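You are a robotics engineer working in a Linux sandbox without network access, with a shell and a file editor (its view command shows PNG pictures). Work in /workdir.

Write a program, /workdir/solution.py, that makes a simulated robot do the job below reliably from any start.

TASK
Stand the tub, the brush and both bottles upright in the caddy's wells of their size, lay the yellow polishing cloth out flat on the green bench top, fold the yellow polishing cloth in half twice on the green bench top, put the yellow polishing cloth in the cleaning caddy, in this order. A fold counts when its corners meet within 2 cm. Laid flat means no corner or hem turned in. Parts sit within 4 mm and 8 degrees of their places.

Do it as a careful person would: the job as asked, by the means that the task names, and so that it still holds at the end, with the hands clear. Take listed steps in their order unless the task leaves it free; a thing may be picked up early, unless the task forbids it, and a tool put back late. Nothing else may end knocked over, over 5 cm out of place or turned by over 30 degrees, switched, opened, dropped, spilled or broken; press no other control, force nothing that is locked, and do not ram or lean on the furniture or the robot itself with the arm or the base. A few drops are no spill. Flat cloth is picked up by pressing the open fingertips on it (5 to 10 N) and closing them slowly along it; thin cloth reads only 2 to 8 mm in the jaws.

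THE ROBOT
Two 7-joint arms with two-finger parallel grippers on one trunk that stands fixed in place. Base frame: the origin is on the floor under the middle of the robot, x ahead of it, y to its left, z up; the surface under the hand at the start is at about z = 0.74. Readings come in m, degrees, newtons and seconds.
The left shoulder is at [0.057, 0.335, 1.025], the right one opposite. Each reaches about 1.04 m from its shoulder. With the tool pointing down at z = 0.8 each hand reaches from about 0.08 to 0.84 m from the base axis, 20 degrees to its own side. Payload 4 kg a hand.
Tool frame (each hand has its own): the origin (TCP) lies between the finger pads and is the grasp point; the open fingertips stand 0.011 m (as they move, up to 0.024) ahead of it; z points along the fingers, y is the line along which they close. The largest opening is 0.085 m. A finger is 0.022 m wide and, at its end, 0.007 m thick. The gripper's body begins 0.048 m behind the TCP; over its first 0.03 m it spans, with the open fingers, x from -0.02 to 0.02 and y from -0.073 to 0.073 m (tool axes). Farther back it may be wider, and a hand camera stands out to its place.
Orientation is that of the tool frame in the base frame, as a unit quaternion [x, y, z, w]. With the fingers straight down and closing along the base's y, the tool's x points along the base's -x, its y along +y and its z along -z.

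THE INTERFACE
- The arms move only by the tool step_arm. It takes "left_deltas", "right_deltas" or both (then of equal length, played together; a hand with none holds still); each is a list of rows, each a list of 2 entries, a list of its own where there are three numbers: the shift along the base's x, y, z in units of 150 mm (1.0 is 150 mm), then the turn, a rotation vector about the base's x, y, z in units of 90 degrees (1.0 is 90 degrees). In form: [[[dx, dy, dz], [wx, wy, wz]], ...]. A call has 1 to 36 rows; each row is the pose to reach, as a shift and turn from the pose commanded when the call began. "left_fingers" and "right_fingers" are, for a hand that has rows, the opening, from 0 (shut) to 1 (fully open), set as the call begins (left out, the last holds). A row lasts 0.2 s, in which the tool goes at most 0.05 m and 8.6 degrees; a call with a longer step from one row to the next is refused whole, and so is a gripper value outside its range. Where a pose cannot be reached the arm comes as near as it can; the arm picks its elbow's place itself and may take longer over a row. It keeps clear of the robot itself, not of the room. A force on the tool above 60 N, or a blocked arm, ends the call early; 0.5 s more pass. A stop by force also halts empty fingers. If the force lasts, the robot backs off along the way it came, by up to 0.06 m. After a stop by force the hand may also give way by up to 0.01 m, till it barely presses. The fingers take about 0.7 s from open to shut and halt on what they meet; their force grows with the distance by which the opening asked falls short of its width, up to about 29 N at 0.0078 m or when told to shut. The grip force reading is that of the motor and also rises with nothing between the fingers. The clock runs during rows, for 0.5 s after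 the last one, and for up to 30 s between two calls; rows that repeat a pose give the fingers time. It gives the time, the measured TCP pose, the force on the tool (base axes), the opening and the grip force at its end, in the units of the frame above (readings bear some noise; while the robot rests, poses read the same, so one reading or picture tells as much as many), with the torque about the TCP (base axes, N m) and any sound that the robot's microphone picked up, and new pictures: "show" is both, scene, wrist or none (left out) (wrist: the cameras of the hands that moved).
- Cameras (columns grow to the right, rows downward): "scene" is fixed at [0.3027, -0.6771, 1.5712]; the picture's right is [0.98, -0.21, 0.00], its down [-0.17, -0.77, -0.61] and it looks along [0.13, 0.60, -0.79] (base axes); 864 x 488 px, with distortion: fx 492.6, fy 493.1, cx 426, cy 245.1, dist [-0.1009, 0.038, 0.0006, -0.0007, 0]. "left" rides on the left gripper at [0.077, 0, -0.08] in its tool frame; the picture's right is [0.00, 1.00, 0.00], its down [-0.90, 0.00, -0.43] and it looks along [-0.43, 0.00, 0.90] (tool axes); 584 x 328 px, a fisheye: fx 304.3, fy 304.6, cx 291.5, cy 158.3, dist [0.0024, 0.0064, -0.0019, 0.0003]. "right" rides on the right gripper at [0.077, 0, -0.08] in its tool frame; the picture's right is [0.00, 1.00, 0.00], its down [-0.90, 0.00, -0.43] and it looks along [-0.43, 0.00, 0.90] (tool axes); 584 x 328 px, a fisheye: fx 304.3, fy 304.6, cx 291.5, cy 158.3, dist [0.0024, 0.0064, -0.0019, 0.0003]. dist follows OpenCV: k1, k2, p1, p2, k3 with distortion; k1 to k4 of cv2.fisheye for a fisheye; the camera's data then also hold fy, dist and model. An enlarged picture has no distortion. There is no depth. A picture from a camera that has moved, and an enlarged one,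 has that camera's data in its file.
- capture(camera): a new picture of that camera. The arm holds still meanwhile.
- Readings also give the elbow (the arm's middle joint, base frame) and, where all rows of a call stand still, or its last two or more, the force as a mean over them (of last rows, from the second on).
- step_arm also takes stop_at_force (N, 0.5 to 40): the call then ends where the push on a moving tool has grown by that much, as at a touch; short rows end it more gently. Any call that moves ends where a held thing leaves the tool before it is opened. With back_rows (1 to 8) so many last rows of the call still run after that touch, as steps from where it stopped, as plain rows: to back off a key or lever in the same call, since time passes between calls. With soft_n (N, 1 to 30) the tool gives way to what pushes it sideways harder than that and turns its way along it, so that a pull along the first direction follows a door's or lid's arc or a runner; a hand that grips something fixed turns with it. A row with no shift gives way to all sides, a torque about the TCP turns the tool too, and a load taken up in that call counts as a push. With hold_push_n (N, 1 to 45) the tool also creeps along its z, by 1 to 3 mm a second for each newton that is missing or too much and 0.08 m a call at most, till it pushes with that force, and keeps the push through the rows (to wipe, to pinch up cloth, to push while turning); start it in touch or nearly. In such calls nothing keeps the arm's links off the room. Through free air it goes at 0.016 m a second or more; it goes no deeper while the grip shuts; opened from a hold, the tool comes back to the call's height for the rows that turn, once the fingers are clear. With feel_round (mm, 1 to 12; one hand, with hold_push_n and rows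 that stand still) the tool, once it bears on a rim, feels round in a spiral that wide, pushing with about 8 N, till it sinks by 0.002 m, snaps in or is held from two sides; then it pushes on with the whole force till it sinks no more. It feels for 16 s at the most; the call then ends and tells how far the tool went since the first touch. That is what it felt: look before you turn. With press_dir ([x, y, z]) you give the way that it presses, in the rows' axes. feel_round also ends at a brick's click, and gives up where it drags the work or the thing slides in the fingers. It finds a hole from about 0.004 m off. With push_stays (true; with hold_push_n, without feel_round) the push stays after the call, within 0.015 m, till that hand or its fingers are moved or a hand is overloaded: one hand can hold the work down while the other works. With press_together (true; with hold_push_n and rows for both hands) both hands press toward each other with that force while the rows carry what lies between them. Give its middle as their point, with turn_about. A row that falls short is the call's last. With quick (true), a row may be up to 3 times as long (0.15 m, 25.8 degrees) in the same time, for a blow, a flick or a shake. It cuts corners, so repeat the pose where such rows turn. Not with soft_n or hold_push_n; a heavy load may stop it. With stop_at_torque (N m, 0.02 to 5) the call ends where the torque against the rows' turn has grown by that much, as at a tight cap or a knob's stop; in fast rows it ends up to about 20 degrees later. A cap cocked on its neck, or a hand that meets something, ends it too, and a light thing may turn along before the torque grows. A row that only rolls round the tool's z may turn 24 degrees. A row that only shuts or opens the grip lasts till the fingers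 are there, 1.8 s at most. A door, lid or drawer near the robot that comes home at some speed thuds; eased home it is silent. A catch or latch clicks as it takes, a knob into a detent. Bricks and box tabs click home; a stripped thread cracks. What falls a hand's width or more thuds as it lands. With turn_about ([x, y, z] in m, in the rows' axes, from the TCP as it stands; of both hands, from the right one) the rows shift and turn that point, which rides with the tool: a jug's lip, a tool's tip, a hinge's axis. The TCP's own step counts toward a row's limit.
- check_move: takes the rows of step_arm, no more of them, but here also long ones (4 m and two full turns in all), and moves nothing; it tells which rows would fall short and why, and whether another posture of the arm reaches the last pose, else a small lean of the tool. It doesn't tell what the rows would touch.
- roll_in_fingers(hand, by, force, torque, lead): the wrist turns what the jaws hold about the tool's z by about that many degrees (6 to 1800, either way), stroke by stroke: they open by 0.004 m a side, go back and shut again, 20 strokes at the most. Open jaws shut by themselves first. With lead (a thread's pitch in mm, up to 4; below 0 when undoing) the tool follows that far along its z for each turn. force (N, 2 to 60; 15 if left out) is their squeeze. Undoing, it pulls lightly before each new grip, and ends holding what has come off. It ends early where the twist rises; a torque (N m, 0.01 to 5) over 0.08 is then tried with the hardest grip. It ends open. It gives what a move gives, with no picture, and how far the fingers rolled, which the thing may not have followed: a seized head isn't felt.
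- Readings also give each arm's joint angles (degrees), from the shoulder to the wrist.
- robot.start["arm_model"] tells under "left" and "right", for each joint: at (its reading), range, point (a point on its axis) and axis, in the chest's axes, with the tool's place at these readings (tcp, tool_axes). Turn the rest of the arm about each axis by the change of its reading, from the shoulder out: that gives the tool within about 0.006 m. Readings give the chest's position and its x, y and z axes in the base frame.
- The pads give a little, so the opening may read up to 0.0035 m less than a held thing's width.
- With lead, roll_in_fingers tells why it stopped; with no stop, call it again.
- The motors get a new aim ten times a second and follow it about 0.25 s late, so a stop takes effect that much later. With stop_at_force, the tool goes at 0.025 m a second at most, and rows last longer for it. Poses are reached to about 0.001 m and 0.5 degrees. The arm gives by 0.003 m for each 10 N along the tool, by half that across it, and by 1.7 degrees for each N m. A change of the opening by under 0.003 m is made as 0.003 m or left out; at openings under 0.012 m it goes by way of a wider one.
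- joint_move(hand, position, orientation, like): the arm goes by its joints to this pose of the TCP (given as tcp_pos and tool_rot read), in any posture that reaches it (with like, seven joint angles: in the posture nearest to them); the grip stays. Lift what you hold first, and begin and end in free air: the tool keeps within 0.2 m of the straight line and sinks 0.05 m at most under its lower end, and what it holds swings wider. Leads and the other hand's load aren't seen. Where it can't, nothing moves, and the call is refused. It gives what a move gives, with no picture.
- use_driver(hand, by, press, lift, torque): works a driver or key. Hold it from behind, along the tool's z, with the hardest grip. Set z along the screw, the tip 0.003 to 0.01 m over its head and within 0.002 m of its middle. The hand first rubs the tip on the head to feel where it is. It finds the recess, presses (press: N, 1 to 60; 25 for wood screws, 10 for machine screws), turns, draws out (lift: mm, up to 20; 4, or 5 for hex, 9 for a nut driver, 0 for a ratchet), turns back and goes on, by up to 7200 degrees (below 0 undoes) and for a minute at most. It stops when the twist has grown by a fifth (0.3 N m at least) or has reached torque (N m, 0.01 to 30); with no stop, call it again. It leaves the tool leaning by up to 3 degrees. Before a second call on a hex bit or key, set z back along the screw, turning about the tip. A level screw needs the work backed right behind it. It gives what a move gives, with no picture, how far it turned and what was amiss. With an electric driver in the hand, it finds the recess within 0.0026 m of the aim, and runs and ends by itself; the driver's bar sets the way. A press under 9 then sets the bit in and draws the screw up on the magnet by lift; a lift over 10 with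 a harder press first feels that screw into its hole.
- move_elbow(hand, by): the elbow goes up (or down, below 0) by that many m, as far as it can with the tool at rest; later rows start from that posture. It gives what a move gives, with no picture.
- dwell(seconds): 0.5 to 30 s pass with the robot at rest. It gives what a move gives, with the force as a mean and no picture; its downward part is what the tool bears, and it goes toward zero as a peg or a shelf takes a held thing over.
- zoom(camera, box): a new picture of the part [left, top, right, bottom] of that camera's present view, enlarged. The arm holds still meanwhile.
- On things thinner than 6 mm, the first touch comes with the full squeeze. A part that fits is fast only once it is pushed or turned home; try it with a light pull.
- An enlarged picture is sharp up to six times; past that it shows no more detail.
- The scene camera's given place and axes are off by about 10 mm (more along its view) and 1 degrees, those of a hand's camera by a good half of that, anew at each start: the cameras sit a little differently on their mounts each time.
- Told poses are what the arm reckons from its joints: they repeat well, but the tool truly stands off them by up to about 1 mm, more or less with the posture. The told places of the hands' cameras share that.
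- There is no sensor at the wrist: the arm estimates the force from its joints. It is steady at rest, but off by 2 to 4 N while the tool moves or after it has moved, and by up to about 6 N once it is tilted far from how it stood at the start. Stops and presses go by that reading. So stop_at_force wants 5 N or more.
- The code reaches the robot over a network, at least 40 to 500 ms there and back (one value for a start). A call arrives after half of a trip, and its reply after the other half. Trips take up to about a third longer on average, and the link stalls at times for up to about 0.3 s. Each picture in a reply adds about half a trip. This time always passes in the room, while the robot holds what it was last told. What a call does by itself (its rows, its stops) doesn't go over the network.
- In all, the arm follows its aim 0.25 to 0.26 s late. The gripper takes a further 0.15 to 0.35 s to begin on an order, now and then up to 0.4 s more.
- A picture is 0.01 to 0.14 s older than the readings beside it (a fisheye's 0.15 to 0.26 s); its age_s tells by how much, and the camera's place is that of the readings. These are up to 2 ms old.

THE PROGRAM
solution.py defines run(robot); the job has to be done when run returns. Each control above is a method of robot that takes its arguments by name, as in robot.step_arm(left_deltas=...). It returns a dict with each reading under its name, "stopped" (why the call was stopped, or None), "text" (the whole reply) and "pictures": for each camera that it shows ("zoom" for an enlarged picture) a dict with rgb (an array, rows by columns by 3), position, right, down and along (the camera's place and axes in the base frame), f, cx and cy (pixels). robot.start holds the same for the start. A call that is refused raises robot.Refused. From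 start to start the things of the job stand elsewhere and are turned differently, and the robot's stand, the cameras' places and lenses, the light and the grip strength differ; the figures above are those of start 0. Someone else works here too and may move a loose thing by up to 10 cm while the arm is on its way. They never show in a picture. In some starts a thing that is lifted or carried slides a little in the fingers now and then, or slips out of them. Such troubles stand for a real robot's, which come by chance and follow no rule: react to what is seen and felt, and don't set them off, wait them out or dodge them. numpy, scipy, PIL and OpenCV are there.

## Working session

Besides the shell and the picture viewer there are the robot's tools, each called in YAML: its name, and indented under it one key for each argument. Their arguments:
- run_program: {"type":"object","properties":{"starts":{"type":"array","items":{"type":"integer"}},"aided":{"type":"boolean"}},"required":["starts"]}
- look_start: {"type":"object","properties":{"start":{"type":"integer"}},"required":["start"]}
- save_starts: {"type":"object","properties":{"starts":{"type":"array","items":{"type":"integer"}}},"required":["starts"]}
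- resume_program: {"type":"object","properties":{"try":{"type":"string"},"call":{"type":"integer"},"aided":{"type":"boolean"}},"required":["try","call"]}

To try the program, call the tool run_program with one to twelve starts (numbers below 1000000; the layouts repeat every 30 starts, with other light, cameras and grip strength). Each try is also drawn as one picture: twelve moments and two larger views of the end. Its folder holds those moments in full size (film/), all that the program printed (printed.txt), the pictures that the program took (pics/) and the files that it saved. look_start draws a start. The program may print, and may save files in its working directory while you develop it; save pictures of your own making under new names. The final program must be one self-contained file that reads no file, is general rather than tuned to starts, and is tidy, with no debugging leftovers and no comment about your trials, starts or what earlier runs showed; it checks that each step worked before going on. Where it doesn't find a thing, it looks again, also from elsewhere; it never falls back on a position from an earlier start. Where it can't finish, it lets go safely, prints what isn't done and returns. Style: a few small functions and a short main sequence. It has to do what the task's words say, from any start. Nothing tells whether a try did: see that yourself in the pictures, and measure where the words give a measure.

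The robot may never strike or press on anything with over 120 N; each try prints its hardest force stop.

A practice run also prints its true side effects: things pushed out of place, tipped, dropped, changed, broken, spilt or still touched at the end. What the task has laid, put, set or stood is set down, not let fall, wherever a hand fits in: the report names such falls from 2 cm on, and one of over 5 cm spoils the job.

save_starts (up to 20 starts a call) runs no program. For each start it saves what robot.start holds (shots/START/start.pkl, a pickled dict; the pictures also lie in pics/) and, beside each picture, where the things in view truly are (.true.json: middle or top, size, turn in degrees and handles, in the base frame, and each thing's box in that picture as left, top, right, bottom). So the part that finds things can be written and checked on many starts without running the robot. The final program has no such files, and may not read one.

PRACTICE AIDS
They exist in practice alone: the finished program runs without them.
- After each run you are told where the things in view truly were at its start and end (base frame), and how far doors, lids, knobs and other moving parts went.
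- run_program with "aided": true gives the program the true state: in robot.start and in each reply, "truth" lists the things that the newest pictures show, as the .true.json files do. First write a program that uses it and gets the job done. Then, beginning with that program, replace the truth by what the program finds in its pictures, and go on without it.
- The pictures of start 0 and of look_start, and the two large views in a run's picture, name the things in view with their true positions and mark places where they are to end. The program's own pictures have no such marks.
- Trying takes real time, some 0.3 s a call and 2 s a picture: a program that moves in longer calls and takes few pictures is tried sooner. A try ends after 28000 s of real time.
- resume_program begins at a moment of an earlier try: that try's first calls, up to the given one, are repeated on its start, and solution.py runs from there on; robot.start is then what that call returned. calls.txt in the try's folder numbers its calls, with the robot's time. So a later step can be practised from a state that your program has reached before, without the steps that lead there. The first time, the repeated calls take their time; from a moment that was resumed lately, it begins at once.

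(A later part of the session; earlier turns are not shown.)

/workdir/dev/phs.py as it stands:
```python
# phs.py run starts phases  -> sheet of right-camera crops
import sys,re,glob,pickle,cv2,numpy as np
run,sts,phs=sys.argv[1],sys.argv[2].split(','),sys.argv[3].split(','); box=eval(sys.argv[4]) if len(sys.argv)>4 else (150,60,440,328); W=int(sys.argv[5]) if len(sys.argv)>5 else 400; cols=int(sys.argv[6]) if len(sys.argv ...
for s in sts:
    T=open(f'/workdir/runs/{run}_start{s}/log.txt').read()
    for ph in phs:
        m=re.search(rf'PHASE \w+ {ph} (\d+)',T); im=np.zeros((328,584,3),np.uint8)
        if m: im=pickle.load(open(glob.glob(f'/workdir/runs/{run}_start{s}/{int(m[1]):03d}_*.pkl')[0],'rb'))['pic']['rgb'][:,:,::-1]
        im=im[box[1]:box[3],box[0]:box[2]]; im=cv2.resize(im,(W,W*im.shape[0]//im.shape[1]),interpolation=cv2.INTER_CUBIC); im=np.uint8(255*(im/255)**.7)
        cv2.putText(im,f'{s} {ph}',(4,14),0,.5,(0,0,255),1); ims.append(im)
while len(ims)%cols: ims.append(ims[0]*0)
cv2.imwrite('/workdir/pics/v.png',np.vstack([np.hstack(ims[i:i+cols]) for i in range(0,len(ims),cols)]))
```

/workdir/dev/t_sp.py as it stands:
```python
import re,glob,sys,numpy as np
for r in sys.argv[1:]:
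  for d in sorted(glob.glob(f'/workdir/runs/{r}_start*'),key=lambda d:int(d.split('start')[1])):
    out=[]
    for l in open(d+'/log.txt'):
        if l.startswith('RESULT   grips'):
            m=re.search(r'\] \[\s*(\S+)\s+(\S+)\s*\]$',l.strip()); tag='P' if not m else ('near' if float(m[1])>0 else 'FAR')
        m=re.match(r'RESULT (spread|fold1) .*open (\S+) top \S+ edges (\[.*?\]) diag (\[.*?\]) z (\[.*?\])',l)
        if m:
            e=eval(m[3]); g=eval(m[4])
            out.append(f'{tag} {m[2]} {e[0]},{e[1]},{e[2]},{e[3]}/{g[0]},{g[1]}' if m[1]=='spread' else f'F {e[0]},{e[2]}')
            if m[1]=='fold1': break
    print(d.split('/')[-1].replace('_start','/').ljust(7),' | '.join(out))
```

run_program:
  starts: [4,5,6,7,8,9,11,12,13,15,17,23]
  aided: true

```text
start 4: the program ran to its end; ended at 250 s after 101 calls; force stops 0; side effects: none; picture: runs/039_start4/film.png
truly, at the start (base frame, m): cleaning caddy middle [0.44, 0.063, 0.754], turned -92.0 degrees; green swab tub middle [0.258, 0.167, 0.78], turned -92.0 degrees; blue screen spray middle [0.252, 0.037, 0.792], turned -92.0 degrees; red keyboard brush middle [0.255, 0.099, 0.78], turned -92.0 degrees; orange dropper bottle middle [0.25, -0.021, 0.779], turned -92.0 degrees; yellow polishing cloth middle [0.395, -0.337, 0.759], its own corners [[0.462, -0.36, 0.741], [0.472, -0.266, 0.741], [0.305, -0.354, 0.741], [0.391, -0.463, 0.741]], 25% lying open; green bench top top [0.53, -0.355, 0.74], turned -90.0 degrees; cleaning caddy top [0.441, 0.097, 0.744], turned -92.0 degrees; bottle tray middle [0.254, 0.079, 0.744], turned -92.0 degrees
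truly, at the end (base frame, m): cleaning caddy middle [0.44, 0.063, 0.754], turned -92.0 degrees; green swab tub middle [0.258, 0.167, 0.78], turned -92.0 degrees; blue screen spray middle [0.252, 0.037, 0.792], turned -92.0 degrees; red keyboard brush middle [0.255, 0.099, 0.78], turned -92.0 degrees; orange dropper bottle middle [0.25, -0.021, 0.779], turned -92.0 degrees; yellow polishing cloth middle [0.551, -0.285, 0.747], its own corners [[0.56, -0.356, 0.747], [0.578, -0.385, 0.741], [0.587, -0.39, 0.751], [0.575, -0.371, 0.743]], 24% lying open; green bench top top [0.53, -0.355, 0.74], turned -90.0 degrees; cleaning caddy top [0.441, 0.097, 0.744], turned -92.0 degrees

start 5: the program ran to its end; ended at 255 s after 98 calls; force stops 0; side effects: none; picture: runs/039_start5/film.png
truly, at the start (base frame, m): cleaning caddy middle [0.555, 0.17, 0.754], turned -90.0 degrees; green swab tub middle [0.361, 0.256, 0.78], turned -90.0 degrees; blue screen spray middle [0.361, 0.126, 0.792], turned -90.0 degrees; red keyboard brush middle [0.361, 0.188, 0.78], turned -90.0 degrees; orange dropper bottle middle [0.36, 0.068, 0.779], turned -90.0 degrees; yellow polishing cloth middle [0.495, -0.237, 0.759], its own corners [[0.562, -0.26, 0.741], [0.572, -0.166, 0.741], [0.405, -0.254, 0.741], [0.491, -0.363, 0.741]], 25% lying open; green bench top top [0.63, -0.255, 0.74], turned -90.0 degrees; cleaning caddy top [0.555, 0.204, 0.744], turned -90.0 degrees; bottle tray middle [0.361, 0.168, 0.744], turned -90.0 degrees
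truly, at the end (base frame, m): cleaning caddy middle [0.555, 0.17, 0.754], turned -90.0 degrees; green swab tub middle [0.361, 0.256, 0.78], turned -90.0 degrees; blue screen spray middle [0.361, 0.126, 0.792], turned -90.0 degrees; red keyboard brush middle [0.361, 0.188, 0.78], turned -90.0 degrees; orange dropper bottle middle [0.36, 0.068, 0.779], turned -90.0 degrees; yellow polishing cloth middle [0.555, -0.18, 0.747], its own corners [[0.615, -0.271, 0.741], [0.611, -0.272, 0.754], [0.609, -0.274, 0.754], [0.508, -0.122, 0.741]], 25% lying open; green bench top top [0.63, -0.255, 0.74], turned -90.0 degrees; cleaning caddy top [0.555, 0.204, 0.744], turned -90.0 degrees

start 6: the program ran to its end; ended at 244 s after 98 calls; force stops 0; side effects: none; picture: runs/039_start6/film.png
truly, at the start (base frame, m): cleaning caddy middle [0.549, 0.18, 0.754], turned -90.0 degrees; green swab tub middle [0.351, 0.28, 0.78], turned -88.0 degrees; blue screen spray middle [0.355, 0.15, 0.792], turned -88.0 degrees; red keyboard brush middle [0.353, 0.212, 0.78], turned -88.0 degrees; orange dropper bottle middle [0.357, 0.092, 0.779], turned -88.0 degrees; yellow polishing cloth middle [0.495, -0.237, 0.759], its own corners [[0.562, -0.26, 0.741], [0.572, -0.166, 0.741], [0.405, -0.254, 0.741], [0.491, -0.363, 0.741]], 25% lying open; green bench top top [0.63, -0.255, 0.74], turned -90.0 degrees; cleaning caddy top [0.549, 0.214, 0.744], turned -90.0 degrees; bottle tray middle [0.354, 0.192, 0.744], turned -88.0 degrees
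truly, at the end (base frame, m): cleaning caddy middle [0.549, 0.18, 0.754], turned -90.0 degrees; green swab tub middle [0.351, 0.28, 0.78], turned -88.0 degrees; blue screen spray middle [0.355, 0.15, 0.792], turned -88.0 degrees; red keyboard brush middle [0.353, 0.212, 0.78], turned -88.0 degrees; orange dropper bottle middle [0.357, 0.092, 0.779], turned -88.0 degrees; yellow polishing cloth middle [0.568, -0.173, 0.75], its own corners [[0.58, -0.162, 0.741], [0.576, -0.296, 0.744], [0.54, -0.145, 0.748], [0.579, -0.157, 0.742]], 26% lying open; green bench top top [0.63, -0.255, 0.74], turned -90.0 degrees; cleaning caddy top [0.549, 0.214, 0.744], turned -90.0 degrees; bottle tray middle [0.354, 0.192, 0.744], turned -88.0 degrees

start 7: the program ran to its end; ended at 260 s after 101 calls; force stops 0; side effects: none; picture: runs/039_start7/film.png
truly, at the start (base frame, m): cleaning caddy middle [0.44, 0.168, 0.754], turned -88.0 degrees; green swab tub middle [0.268, 0.258, 0.78], turned -90.0 degrees; blue screen spray middle [0.268, 0.128, 0.792], turned -90.0 degrees; red keyboard brush middle [0.268, 0.19, 0.78], turned -90.0 degrees; orange dropper bottle middle [0.268, 0.07, 0.779], turned -90.0 degrees; yellow polishing cloth middle [0.395, -0.237, 0.759], its own corners [[0.462, -0.26, 0.741], [0.472, -0.166, 0.741], [0.305, -0.254, 0.741], [0.391, -0.363, 0.741]], 25% lying open; green bench top top [0.53, -0.255, 0.74], turned -90.0 degrees; cleaning caddy top [0.439, 0.202, 0.744], turned -88.0 degrees; bottle tray middle [0.268, 0.17, 0.744], turned -90.0 degrees
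truly, at the end (base frame, m): cleaning caddy middle [0.44, 0.168, 0.754], turned -88.0 degrees; green swab tub middle [0.268, 0.258, 0.78], turned -90.0 degrees; blue screen spray middle [0.268, 0.128, 0.792], turned -90.0 degrees; red keyboard brush middle [0.268, 0.19, 0.78], turned -90.0 degrees; orange dropper bottle middle [0.268, 0.07, 0.779], turned -90.0 degrees; yellow polishing cloth middle [0.562, -0.194, 0.753], its own corners [[0.589, -0.278, 0.741], [0.592, -0.277, 0.745], [0.577, -0.274, 0.746], [0.578, -0.259, 0.741]], 18% lying open; green bench top top [0.53, -0.255, 0.74], turned -90.0 degrees; cleaning caddy top [0.439, 0.202, 0.744], turned -88.0 degrees

start 8: the program ran to its end; ended at 249 s after 101 calls; force stops 0; side effects: none; picture: runs/039_start8/film.png
truly, at the start (base frame, m): cleaning caddy middle [0.6, 0.162, 0.754], turned -90.0 degrees; green swab tub middle [0.403, 0.246, 0.78], turned -90.0 degrees; blue screen spray middle [0.404, 0.116, 0.792], turned -90.0 degrees; red keyboard brush middle [0.404, 0.178, 0.78], turned -90.0 degrees; orange dropper bottle middle [0.405, 0.058, 0.779], turned -90.0 degrees; yellow polishing cloth middle [0.545, -0.237, 0.759], its own corners [[0.612, -0.26, 0.741], [0.622, -0.166, 0.741], [0.455, -0.254, 0.741], [0.541, -0.363, 0.741]], 25% lying open; green bench top top [0.68, -0.255, 0.74], turned -90.0 degrees; cleaning caddy top [0.6, 0.196, 0.744], turned -90.0 degrees; bottle tray middle [0.404, 0.158, 0.744], turned -90.0 degrees
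truly, at the end (base frame, m): cleaning caddy middle [0.6, 0.162, 0.754], turned -90.0 degrees; green swab tub middle [0.403, 0.246, 0.78], turned -90.0 degrees; blue screen spray middle [0.404, 0.116, 0.792], turned -90.0 degrees; red keyboard brush middle [0.404, 0.178, 0.78], turned -90.0 degrees; orange dropper bottle middle [0.405, 0.058, 0.779], turned -90.0 degrees; yellow polishing cloth middle [0.571, -0.197, 0.754], its own corners [[0.628, -0.27, 0.741], [0.645, -0.274, 0.743], [0.629, -0.275, 0.745], [0.593, -0.265, 0.741]], 22% lying open; green bench top top [0.68, -0.255, 0.74], turned -90.0 degrees; cleaning caddy top [0.6, 0.196, 0.744], turned -90.0 degrees; bottle tray middle [0.404, 0.158, 0.744], turned -90.0 degrees

start 9: the program ran to its end; ended at 242 s after 98 calls; force stops 0; side effects: none; picture: runs/039_start9/film.png
truly, at the start (base frame, m): cleaning caddy middle [0.502, 0.157, 0.754], turned -88.0 degrees; green swab tub middle [0.311, 0.287, 0.78], turned -88.0 degrees; blue screen spray middle [0.315, 0.157, 0.792], turned -88.0 degrees; red keyboard brush middle [0.313, 0.219, 0.78], turned -88.0 degrees; orange dropper bottle middle [0.317, 0.099, 0.779], turned -88.0 degrees; yellow polishing cloth middle [0.445, -0.237, 0.759], its own corners [[0.512, -0.26, 0.741], [0.522, -0.166, 0.741], [0.355, -0.254, 0.741], [0.441, -0.363, 0.741]], 25% lying open; green bench top top [0.58, -0.255, 0.74], turned -90.0 degrees; cleaning caddy top [0.501, 0.191, 0.744], turned -88.0 degrees; bottle tray middle [0.314, 0.199, 0.744], turned -88.0 degrees
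truly, at the end (base frame, m): cleaning caddy middle [0.502, 0.157, 0.754], turned -88.0 degrees; green swab tub middle [0.311, 0.287, 0.78], turned -88.0 degrees; blue screen spray middle [0.315, 0.157, 0.792], turned -88.0 degrees; red keyboard brush middle [0.313, 0.219, 0.78], turned -88.0 degrees; orange dropper bottle middle [0.317, 0.099, 0.779], turned -88.0 degrees; yellow polishing cloth middle [0.558, -0.187, 0.748], its own corners [[0.587, -0.279, 0.741], [0.588, -0.28, 0.743], [0.588, -0.278, 0.745], [0.585, -0.268, 0.741]], 22% lying open; green bench top top [0.58, -0.255, 0.74], turned -90.0 degrees; cleaning caddy top [0.501, 0.191, 0.744], turned -88.0 degrees; bottle tray middle [0.314, 0.199, 0.744], turned -88.0 degrees

start 11: the program ran to its end; ended at 235 s after 98 calls; force stops 0; side effects: none; picture: runs/039_start11/film.png
truly, at the start (base frame, m): cleaning caddy middle [0.555, 0.22, 0.754], turned -90.0 degrees; green swab tub middle [0.363, 0.331, 0.78], turned -90.0 degrees; blue screen spray middle [0.362, 0.201, 0.792], turned -90.0 degrees; red keyboard brush middle [0.363, 0.263, 0.78], turned -90.0 degrees; orange dropper bottle middle [0.362, 0.143, 0.779], turned -90.0 degrees; yellow polishing cloth middle [0.495, -0.187, 0.759], its own corners [[0.562, -0.21, 0.741], [0.572, -0.116, 0.741], [0.405, -0.204, 0.741], [0.491, -0.313, 0.741]], 25% lying open; green bench top top [0.63, -0.205, 0.74], turned -90.0 degrees; cleaning caddy top [0.555, 0.254, 0.744], turned -90.0 degrees; bottle tray middle [0.362, 0.243, 0.744], turned -90.0 degrees
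truly, at the end (base frame, m): cleaning caddy middle [0.555, 0.22, 0.754], turned -90.0 degrees; green swab tub middle [0.363, 0.331, 0.78], turned -90.0 degrees; blue screen spray middle [0.362, 0.201, 0.792], turned -90.0 degrees; red keyboard brush middle [0.363, 0.263, 0.78], turned -90.0 degrees; orange dropper bottle middle [0.362, 0.143, 0.779], turned -90.0 degrees; yellow polishing cloth middle [0.575, -0.124, 0.747], its own corners [[0.603, -0.22, 0.741], [0.61, -0.226, 0.741], [0.605, -0.221, 0.746], [0.594, -0.214, 0.741]], 25% lying open; green bench top top [0.63, -0.205, 0.74], turned -90.0 degrees; cleaning caddy top [0.555, 0.254, 0.744], turned -90.0 degrees; bottle tray middle [0.362, 0.243, 0.744], turned -90.0 degrees

start 12: the program ran to its end; ended at 325 s after 127 calls; force stops 0; side effects: none; picture: runs/039_start12/film.png
truly, at the start (base frame, m): cleaning caddy middle [0.443, 0.207, 0.754], turned -91.0 degrees; green swab tub middle [0.257, 0.243, 0.78], turned -93.0 degrees; blue screen spray middle [0.25, 0.113, 0.792], turned -93.0 degrees; red keyboard brush middle [0.253, 0.175, 0.78], turned -93.0 degrees; orange dropper bottle middle [0.247, 0.055, 0.779], turned -93.0 degrees; yellow polishing cloth middle [0.395, -0.237, 0.759], its own corners [[0.462, -0.26, 0.741], [0.472, -0.166, 0.741], [0.305, -0.254, 0.741], [0.391, -0.363, 0.741]], 25% lying open; green bench top top [0.53, -0.255, 0.74], turned -90.0 degrees; cleaning caddy top [0.444, 0.241, 0.744], turned -91.0 degrees; bottle tray middle [0.252, 0.155, 0.744], turned -93.0 degrees
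truly, at the end (base frame, m): cleaning caddy middle [0.443, 0.207, 0.754], turned -91.0 degrees; green swab tub middle [0.257, 0.243, 0.78], turned -93.0 degrees; blue screen spray middle [0.25, 0.113, 0.792], turned -93.0 degrees; red keyboard brush middle [0.253, 0.175, 0.78], turned -93.0 degrees; orange dropper bottle middle [0.247, 0.055, 0.779], turned -93.0 degrees; yellow polishing cloth middle [0.44, 0.252, 0.75], its own corners [[0.519, 0.184, 0.745], [0.518, 0.185, 0.757], [0.512, 0.179, 0.755], [0.515, 0.187, 0.745]], 24% lying open; green bench top top [0.53, -0.255, 0.74], turned -90.0 degrees; cleaning caddy top [0.444, 0.241, 0.744], turned -91.0 degrees; bottle tray middle [0.252, 0.155, 0.744], turned -93.0 degrees

start 13: the program ran to its end; ended at 241 s after 98 calls; force stops 0; side effects: none; picture: runs/039_start13/film.png
truly, at the start (base frame, m): cleaning caddy middle [0.495, 0.158, 0.754], turned -91.0 degrees; green swab tub middle [0.308, 0.288, 0.78], turned -90.0 degrees; blue screen spray middle [0.309, 0.158, 0.792], turned -90.0 degrees; red keyboard brush middle [0.308, 0.22, 0.78], turned -90.0 degrees; orange dropper bottle middle [0.309, 0.1, 0.779], turned -90.0 degrees; yellow polishing cloth middle [0.445, -0.237, 0.759], its own corners [[0.512, -0.26, 0.741], [0.522, -0.166, 0.741], [0.355, -0.254, 0.741], [0.441, -0.363, 0.741]], 25% lying open; green bench top top [0.58, -0.255, 0.74], turned -90.0 degrees; cleaning caddy top [0.496, 0.192, 0.744], turned -91.0 degrees; bottle tray middle [0.308, 0.2, 0.744], turned -90.0 degrees
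truly, at the end (base frame, m): cleaning caddy middle [0.495, 0.158, 0.754], turned -91.0 degrees; green swab tub middle [0.308, 0.288, 0.78], turned -90.0 degrees; blue screen spray middle [0.309, 0.158, 0.792], turned -90.0 degrees; red keyboard brush middle [0.308, 0.22, 0.78], turned -90.0 degrees; orange dropper bottle middle [0.309, 0.1, 0.779], turned -90.0 degrees; yellow polishing cloth middle [0.566, -0.184, 0.746], its own corners [[0.603, -0.276, 0.741], [0.601, -0.28, 0.745], [0.6, -0.28, 0.752], [0.595, -0.274, 0.741]], 24% lying open; green bench top top [0.58, -0.255, 0.74], turned -90.0 degrees; cleaning caddy top [0.496, 0.192, 0.744], turned -91.0 degrees; bottle tray middle [0.308, 0.2, 0.744], turned -90.0 degrees

start 15: the program ran to its end; ended at 256 s after 101 calls; force stops 0; side effects: none; picture: runs/039_start15/film.png
truly, at the start (base frame, m): cleaning caddy middle [0.499, 0.114, 0.754], turned -90.0 degrees; green swab tub middle [0.324, 0.199, 0.78], turned -91.0 degrees; blue screen spray middle [0.32, 0.069, 0.792], turned -91.0 degrees; red keyboard brush middle [0.322, 0.131, 0.78], turned -91.0 degrees; orange dropper bottle middle [0.319, 0.011, 0.779], turned -91.0 degrees; yellow polishing cloth middle [0.445, -0.287, 0.759], its own corners [[0.512, -0.31, 0.741], [0.522, -0.216, 0.741], [0.355, -0.304, 0.741], [0.441, -0.413, 0.741]], 25% lying open; green bench top top [0.58, -0.305, 0.74], turned -90.0 degrees; cleaning caddy top [0.5, 0.148, 0.744], turned -90.0 degrees; bottle tray middle [0.321, 0.111, 0.744], turned -91.0 degrees
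truly, at the end (base frame, m): cleaning caddy middle [0.499, 0.114, 0.754], turned -90.0 degrees; green swab tub middle [0.324, 0.199, 0.78], turned -91.0 degrees; blue screen spray middle [0.32, 0.069, 0.792], turned -91.0 degrees; red keyboard brush middle [0.322, 0.131, 0.78], turned -91.0 degrees; orange dropper bottle middle [0.319, 0.011, 0.779], turned -91.0 degrees; yellow polishing cloth middle [0.56, -0.231, 0.75], its own corners [[0.589, -0.321, 0.742], [0.595, -0.315, 0.744], [0.588, -0.315, 0.746], [0.599, -0.307, 0.741]], 21% lying open; green bench top top [0.58, -0.305, 0.74], turned -90.0 degrees; cleaning caddy top [0.5, 0.148, 0.744], turned -90.0 degrees

start 17: the program ran to its end; ended at 268 s after 98 calls; force stops 0; side effects: none; picture: runs/039_start17/film.png
truly, at the start (base frame, m): cleaning caddy middle [0.543, 0.221, 0.754], turned -87.0 degrees; green swab tub middle [0.362, 0.31, 0.78], turned -94.0 degrees; blue screen spray middle [0.353, 0.18, 0.792], turned -94.0 degrees; red keyboard brush middle [0.357, 0.242, 0.78], turned -94.0 degrees; orange dropper bottle middle [0.349, 0.122, 0.779], turned -94.0 degrees; yellow polishing cloth middle [0.495, -0.187, 0.759], its own corners [[0.562, -0.21, 0.741], [0.572, -0.116, 0.741], [0.405, -0.204, 0.741], [0.491, -0.313, 0.741]], 25% lying open; green bench top top [0.63, -0.205, 0.74], turned -90.0 degrees; cleaning caddy top [0.542, 0.255, 0.744], turned -87.0 degrees; bottle tray middle [0.356, 0.222, 0.744], turned -94.0 degrees
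truly, at the end (base frame, m): cleaning caddy middle [0.543, 0.221, 0.754], turned -87.0 degrees; green swab tub middle [0.362, 0.31, 0.78], turned -94.0 degrees; blue screen spray middle [0.353, 0.18, 0.792], turned -94.0 degrees; red keyboard brush middle [0.357, 0.242, 0.78], turned -94.0 degrees; orange dropper bottle middle [0.349, 0.122, 0.779], turned -94.0 degrees; yellow polishing cloth middle [0.56, -0.131, 0.746], its own corners [[0.603, -0.219, 0.742], [0.604, -0.223, 0.743], [0.598, -0.22, 0.745], [0.605, -0.216, 0.741]], 24% lying open; green bench top top [0.63, -0.205, 0.74], turned -90.0 degrees; cleaning caddy top [0.542, 0.255, 0.744], turned -87.0 degrees; bottle tray middle [0.356, 0.222, 0.744], turned -94.0 degrees

start 23: the program ran to its end; ended at 241 s after 104 calls; force stops 0; side effects: none; picture: runs/039_start23/film.png
truly, at the start (base frame, m): cleaning caddy middle [0.505, 0.27, 0.754], turned -90.0 degrees; green swab tub middle [0.331, 0.367, 0.78], turned -91.0 degrees; blue screen spray middle [0.329, 0.237, 0.792], turned -91.0 degrees; red keyboard brush middle [0.33, 0.299, 0.78], turned -91.0 degrees; orange dropper bottle middle [0.327, 0.179, 0.779], turned -91.0 degrees; yellow polishing cloth middle [0.445, -0.137, 0.759], its own corners [[0.512, -0.16, 0.741], [0.522, -0.066, 0.741], [0.355, -0.154, 0.741], [0.441, -0.263, 0.741]], 25% lying open; green bench top top [0.58, -0.155, 0.74], turned -90.0 degrees; cleaning caddy top [0.505, 0.304, 0.744], turned -90.0 degrees; bottle tray middle [0.33, 0.279, 0.744], turned -91.0 degrees
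truly, at the end (base frame, m): cleaning caddy middle [0.505, 0.27, 0.754], turned -90.0 degrees; green swab tub middle [0.331, 0.367, 0.78], turned -91.0 degrees; blue screen spray middle [0.329, 0.237, 0.792], turned -91.0 degrees; red keyboard brush middle [0.33, 0.299, 0.78], turned -91.0 degrees; orange dropper bottle middle [0.327, 0.179, 0.779], turned -91.0 degrees; yellow polishing cloth middle [0.562, -0.074, 0.751], its own corners [[0.586, -0.166, 0.741], [0.591, -0.173, 0.741], [0.589, -0.171, 0.748], [0.534, -0.028, 0.741]], 21% lying open; green bench top top [0.58, -0.155, 0.74], turned -90.0 degrees; cleaning caddy top [0.505, 0.304, 0.744], turned -90.0 degrees; bottle tray middle [0.33, 0.279, 0.744], turned -91.0 degrees
```

```bash
cd /workdir; python3 dev/t_fl.py 039 | cut -c1-130; python3 dev/t_sp.py 039
```

```text
== 4 ['(0.085, 0.035, 3, 0)'] []
   before  a [   2   -2 -321 -315] v [-2  2  2 -2] z [1 1 1 1] max 322
   pinched a [ -15  -20 -302 -301] v [-9 -6  2 -3] z [ 1  1 11 16] max 286 hand -300 g6.3/12 4.9/21
   done    a [-14 -18 -20 -19] v [-11  -6 -10 -15] z [ 2  1 16 15] max 16
   hpress  a [-13 -17 -20 -19] v [-15 -10 -14 -19] z [ 2  1 15 15] max 16
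   tpinched a [-47 -45 -43 -48] v [-11   0 -13 -16] z [ 9  1 35 25] max 36 hand -48 g3.2/33 12.3/32
   thang   a [135 137 -25 -15] v [-67 -67 -78 -80] z [  3   1 163 153] max 208 hand 0 g3.2/32 12.3/32
   tlaid   a [ 0 18 -2 -3] v [-61 -68 -78 -80] z [ 9  3 41 30] max 43
   topen   a [-1 18 31 26] v [-59 -68 -82 -80] z [ 7  3 18  1] max 41
   hdone   a [-1 18 36 26] v [-59 -68 -82 -80] z [ 7  3 11  1] max 43
== 5 ['(0.06, 0.024, 4, 0)'] []
   before  a [   3   -3 -318 -314] v [-2  2  2 -2] z [1 1 1 1] max 321
   pinched a [ -15  -20 -298 -298] v [-12  -7   2  -2] z [ 1  1  8 14] max 283 hand -298 g7.3/30 3.5/43
   done    a [ -8 -13 -11 -11] v [-12  -7 -14 -15] z [ 3  1 13 12] max 13
   hpress  a [ -8 -13 -11 -11] v [-12  -7 -13 -15] z [ 3  1 15 13] max 15
   tpinched a [-29   4 -29 -28] v [-4 -2 -2 -1] z [ 5  1 35 33] max 47 hand -32 g4.8/43 3.5/43
   thang   a [  4 114 -25 -23] v [-70  52 -67 -66] z [157  47 186 184] max 194 hand 0 g4.8/42 3.5/43
   tlaid   a [   2 -102   -6   -5] v [-70  45 -68 -67] z [11  1 39 38] max 155
   topen   a [  41 -109   36   38] v [-64  41 -68 -66] z [ 1  1 14 14] max 183
   hdone   a [  41 -109   37   38] v [-64  41 -69 -66] z [ 1  1 14 14] max 183
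== 6 ['(0.07, 0.029, 6, 0)'] []
   before  a [  -6    6 -307 -321] v [-19  19  -1   1] z [1 1 1 3] max 327
   pinched a [ -25   -9 -298 -304] v [-27  11   9  -1] z [1 1 6 1] max 295 hand -294 g10.9/20 2.9/5
   done    a [ -18    1 -107  -11] v [-37  -1  52 -39] z [ 1  1 10  5] max 132
   hpress  a [ -18    1 -107  -11] v [-37  -1  51 -40] z [1 1 8 5] max 131
   tpinched a [-36   5 -95 -30] v [-37  -4  55 -32] z [21  1  8 31] max 116 hand -25 g4.5/20 10.2/18
   thang   a [100  80  55 -23] v [ 41  46  55 -85] z [ 50  70  95 173] max 178 hand 0 g3.8/20 10.9/18
   tlaid   a [-35 -38 -77  -3] v [ 26  30  24 -84] z [ 1  2 11 36] max 133
   topen   a [-36 -39 -79  21] v [ 25  29  22 -96] z [1 2 8 4] max 155
   hdone   a [-36 -39 -79  21] v [ 25  29  22 -96] z [1 2 8 4] max 155
== 7 ['(0.085, 0.05, 0, 0.022)'] []
   before  a [   3   -3 -317 -315] v [-2  2  1 -1] z [1 1 1 1] max 319
   pinched a [ -15  -19 -299 -299] v [-11  -6   1  -2] z [ 1  1 10 13] max 283 hand -298 g6.7/22 4.3/33
   done    a [-10 -15 -17 -13] v [-11  -5  -7  -9] z [ 2  1 15 17] max 16
   hpress  a [-10 -15 -11  -7] v [-11  -5  -7  -9] z [1 0 3 2] max 8
   tpinched a [-32 -35 -48 -32] v [-11  -5  -7  -9] z [2 1 6 8] max 16 hand -62 g11.5/32 7.2/25
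   thang   a [30 30  7 11] v [-78 -74 -75 -77] z [ 92  92 115 111] max 23 hand 0 g11.5/32 7.2/25
   tlaid   a [33 27 17 32] v [-79 -65 -75 -78] z [ 1  1 12 17] max 21
   topen   a [48 31 35 50] v [-77 -63 -77 -75] z [1 1 6 5] max 23
   hdone   a [48 31 35 50] v [-77 -63 -77 -75] z [1 1 6 5] max 23
== 8 ['(0.06, 0.037, 0, 0.022)'] []
   before  a [   1   -1 -318 -315] v [-3  3  1 -1] z [1 1 1 1] max 319
   pinched a [ -14  -16 -298 -299] v [-4  1  2 -2] z [ 1  1 10 14] max 285 hand -298 g4.4/39 4.0/39
   done    a [-12 -13 -17 -12] v [-4  0 -3 -6] z [ 2  1 14 16] max 16
   hpress  a [-12 -13 -13  -7] v [-4  0 -3 -6] z [1 0 4 2] max 9
   tpinched a [-37 -26 -46 -34] v [-4  6 -5 -7] z [ 1  1 10  5] max 24 hand -48 g0.0/31 5.2/39
   thang   a [ 15 147   2  10] v [-76 -68 -77 -80] z [133   1 146 138] max 180 hand 0 g0.0/32 5.2/39
   tlaid   a [ 12 -13   1  14] v [-76 -78 -76 -79] z [ 3  1 13  8] max 27
   topen   a [ 22 -12  25  40] v [-72 -79 -77 -70] z [1 1 5 3] max 52
   hdone   a [ 22 -12  25  40] v [-72 -79 -77 -70] z [1 1 5 3] max 52
== 9 ['(0.07, 0.038, 2, 0.022)'] []
   before  a [   2   -2 -319 -315] v [-3  3  2 -2] z [1 1 1 1] max 321
   pinched a [ -14  -18 -298 -299] v [-5  0  2 -2] z [ 1  1  9 14] max 284 hand -298 g5.9/20 4.8/11
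   done    a [ -8 -12 -14 -11] v [-5  2  2  0] z [ 2  1 15 16] max 16
   hpress  a [ -8 -12 -11  -6] v [-5  2  3  0] z [1 0 3 1] max 8
   tpinched a [-48 -46 -46 -47] v [-7  3  0 -6] z [ 7  1 10  7] max 11 hand -51 g4.8/34 7.0/21
   thang   a [ 5 18  2  5] v [-82 -66 -75 -79] z [137 124 140 137] max 20 hand 0 g4.8/35 7.0/20
   tlaid   a [3 5 3 3] v [-81 -69 -75 -80] z [ 7  1 14 11] max 15
   topen   a [29 24 30 30] v [-78 -68 -76 -78] z [1 1 5 3] max 12
   hdone   a [29 24 30 30] v [-78 -68 -76 -78] z [1 1 5 3] max 12
== 11 ['(0.085, 0.035, 3, 0)'] []
   before  a [   2   -2 -319 -316] v [-3  3  3 -3] z [1 1 1 1] max 321
   pinched a [ -16  -20 -304 -304] v [-10  -3   6  -4] z [ 1  1  8 13] max 288 hand -304 g11.5/23 4.3/23
   done    a [-18 -21 -20 -18] v [-13  -4  -7 -16] z [ 2  1 13 16] max 19
   hpress  a [-18 -21 -19 -18] v [-13  -4  -8 -16] z [ 2  1 12 16] max 19
   tpinched a [-42 -40 -40 -42] v [ -5  -2 -10 -14] z [16  5 30 24] max 26 hand -45 g6.5/18 13.2/23
   thang   a [ -3  35 -23 -17] v [-68 -57 -75 -79] z [141 103 161 155] max 60 hand 0 g6.5/18 13.2/22
   tlaid   a [ 4 33 -1  0] v [-68 -59 -75 -78] z [18  1 38 32] max 53
   topen   a [39 31 22 24] v [-70 -69 -74 -78] z [ 1  1 33 32] max 36
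   hdone   a [45 34 47 54] v [-72 -70 -72 -75] z [1 1 6 1] max 20
== 12 ['(0.06, 0.024, 4, 0)'] []
   before  a [   2   -2 -320 -315] v [-2  2  1 -1] z [1 1 1 1] max 321
   pinched a [ -13  -17 -299 -300] v [-7 -2  1 -1] z [ 1  1 12 15] max 286 hand -298 g6.5/11 8.0/28
   done    a [-18 -17 -21 -18] v [-15  -8  -7 -11] z [ 2  1 15 16] max 15
   hpress  a [-18 -18 -22 -20] v [-15  -7  -7 -10] z [ 3  1 16 17] max 16
   tpinched a [-40 -41 -39 -41] v [-12   0  -3  -5] z [12 12 31 32] max 21 hand -42 g6.7/13 6.0/19
   thang   a [ -2  -2 -20 -21] v [-78 -66 -69 -71] z [163 163 181 182] max 20 hand 0 g6.7/13 5.3/18
   tlaid   a [ 1  1 -3 -5] v [-78 -67 -69 -72] z [18 17 35 36] max 20
   topen   a [36 37 18 18] v [-78 -69 -74 -74] z [ 1  1 42 40] max 45
   hdone   a [37 37 40 44] v [-79 -69 -75 -72] z [ 1  1 13 13] max 15
   tpinched a [3 3 6 9] v [-82 -75 -78 -74] z [ 2  1 12 12] max 14 hand -73 g8.0/22 8.0/26
   thang   a [88 90 75 87] v [-63 -58 -73 -62] z [102 100 115 103] max 27 hand 0 g8.0/22 6.7/23
   tlaid   a [88 84 77 85] v [-69 -65 -74 -67] z [ 5  5 12 18] max 14
   tdone   a [94 90 87 93] v [-65 -62 -70 -64] z [ 5  5 15 17] max 13
== 13 ['(0.07, 0.029, 6, 0)'] []
   before  a [   2   -2 -319 -314] v [-2  2  1 -1] z [1 1 1 1] max 321
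   pinched a [ -13  -16 -311 -306] v [0 5 1 0] z [ 1  1  4 23] max 298 hand -300 g7.7/23 11.2/23
   done    a [-13 -16 -19 -17] v [ 0  5 -1 -2] z [ 2  1 12 11] max 13
   hpress  a [-11 -15 -18 -15] v [ 0  5  0 -1] z [ 2  1 13 10] max 13
   tpinched a [-41 -42 -39 -41] v [3 6 1 1] z [17  8 29 20] max 21 hand -45 g7.3/19 7.7/20
   thang   a [ -8   1 -20 -11] v [-74 -71 -76 -77] z [159 150 171 162] max 21 hand 0 g7.3/19 7.7/19
   tlaid   a [ 0  3 -2 -1] v [-73 -71 -76 -77] z [23 13 34 26] max 22
   topen   a [24 25 18 22] v [-76 -76 -81 -80] z [29  2 35 34] max 34
   hdone   a [37 29 36 36] v [-76 -77 -81 -81] z [ 1  1 12  5] max 13
== 15 ['(0.085, 0.05, 0, 0.022)'] []
   before  a [   2   -2 -318 -310] v [-1  1  1 -1] z [3 1 1 2] max 320
   pinched a [ -13  -16 -300 -300] v [0 1 1 0] z [ 3  1 10 16] max 287 hand -297 g6.3/10 8.5/21
   done    a [-13 -16 -11  -6] v [0 0 8 6] z [ 3  1 15 17] max 19
   hpress  a [-13 -16  -8  -3] v [0 0 8 5] z [1 1 2 1] max 14
   tpinched a [-42 -43 -52 -39] v [-2  1 12  5] z [2 1 9 4] max 19 hand -57 g7.0/17 7.8/13
   thang   a [17 24  1 10] v [-80 -74 -65 -73] z [105  98 121 112] max 26 hand 0 g7.0/17 7.8/13
   tlaid   a [14 21  3 15] v [-80 -71 -64 -72] z [ 1  1 13  7] max 22
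   topen   a [39 44 36 43] v [-80 -64 -75 -73] z [2 1 6 4] max 17
   hdone   a [39 44 36 43] v [-80 -64 -75 -73] z [2 1 6 4] max 17
== 17 ['(0.06, 0.037, 0, 0.022)'] []
   before  a [   2   -2 -321 -313] v [-3  3  1 -1] z [1 1 1 1] max 322
   pinched a [ -14  -18 -298 -299] v [-3  1  1 -3] z [ 1  1 10 16] max 285 hand -298 g7.3/29 3.6/40
   done    a [ -6 -11 -13 -10] v [-2  3  0 -3] z [ 3  1 15 16] max 16
   hpress  a [ -6 -11 -10  -4] v [-2  3  0 -3] z [1 0 3 2] max 9
   tpinched a [-30 -32 -41 -29] v [-1  2 -3 -4] z [ 2  1 11  4] max 15 hand -50 g11.2/38 7.6/32
   thang   a [16 18  1 10] v [-75 -71 -76 -78] z [132 130 147 138] max 18 hand 0 g11.2/38 7.3/32
   tlaid   a [15 16  3 16] v [-75 -71 -76 -78] z [ 2  1 13  7] max 18
   topen   a [42 43 37 44] v [-76 -73 -78 -80] z [2 1 5 3] max 9
   hdone   a [42 43 37 44] v [-76 -73 -78 -80] z [2 1 5 3] max 9
== 23 ['(0.07, 0.038, 2, 0.022)'] []
   before  a [   2   -2 -316 -314] v [-2  2  2 -2] z [1 1 2 1] max 318
   pinched a [ -15  -18 -303 -302] v [-10  -6   1  -2] z [ 1  1 13 20] max 288 hand -300 g10.5/37 8.0/42
   done    a [-15 -17 -23 -20] v [-11  -5 -13 -18] z [ 3  1 15 14] max 18
   hpress  a [-20 -20 -26 -23] v [-11  -5 -14 -18] z [ 3  2 13 10] max 15
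   tpinched a [-51 -30 -50 -50] v [ -7   7 -16 -16] z [ 8 20 26 13] max 31 hand -53 g6.3/27 6.6/33
   thang   a [  1  80 -17  -4] v [-73  42 -81 -81] z [141  62 159 146] max 161 hand 0 g6.3/27 6.6/33
   tlaid   a [  2 -64  -3   1] v [-73  38 -81 -81] z [13  1 31 18] max 137
   topen   a [ 32 -64  29  36] v [-74  38 -81 -79] z [ 1  1 18  2] max 154
   hdone   a [ 32 -64  37  40] v [-73  38 -77 -78] z [1 1 8 1] max 155
039/4   P 0.93 314,316,280,298/434,419 | near 1.0 308,314,302,314/440,434 | F 5,6
039/5   P 0.94 314,315,282,290/428,420 | near 0.97 309,313,304,312/440,435 | F 7,5
039/6   P 0.83 253,306,303,283/416,391 | near 0.93 264,309,305,314/421,421 | F 39,13
039/7   P 0.93 306,312,305,284/435,418 | near 0.99 309,311,309,313/443,434 | F 7,3
039/8   P 0.89 311,310,248,297/404,418 | near 0.98 307,311,306,311/438,434 | F 6,2
039/9   P 0.96 310,314,302,295/438,425 | near 0.99 309,313,307,314/443,435 | F 8,5
039/11  P 0.95 309,312,297,287/427,425 | near 0.99 308,313,309,309/439,436 | F 8,6
039/12  P 0.96 309,315,309,293/442,425 | near 0.99 311,313,308,313/444,436 | F 6,5
039/13  P 0.92 315,314,276,286/420,419 | near 1.0 308,312,307,315/442,436 | F 6,4
039/15  P 0.94 307,314,296,296/435,422 | near 0.98 303,305,301,313/435,428 | F 5,8
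039/17  P 0.94 314,313,289,299/438,420 | near 0.98 311,312,305,314/444,433 | F 7,7
039/23  P 0.96 317,312,298,295/436,428 | near 0.98 310,313,305,311/440,435 | F 6,4
```

```bash
cd /workdir
python3 dev/phs.py 039 7,8,9,15,17,23 hpress,tpinched,thang,tlaid,topen "(130,40,460,328)" 330 5
```

```text
(no output)
```

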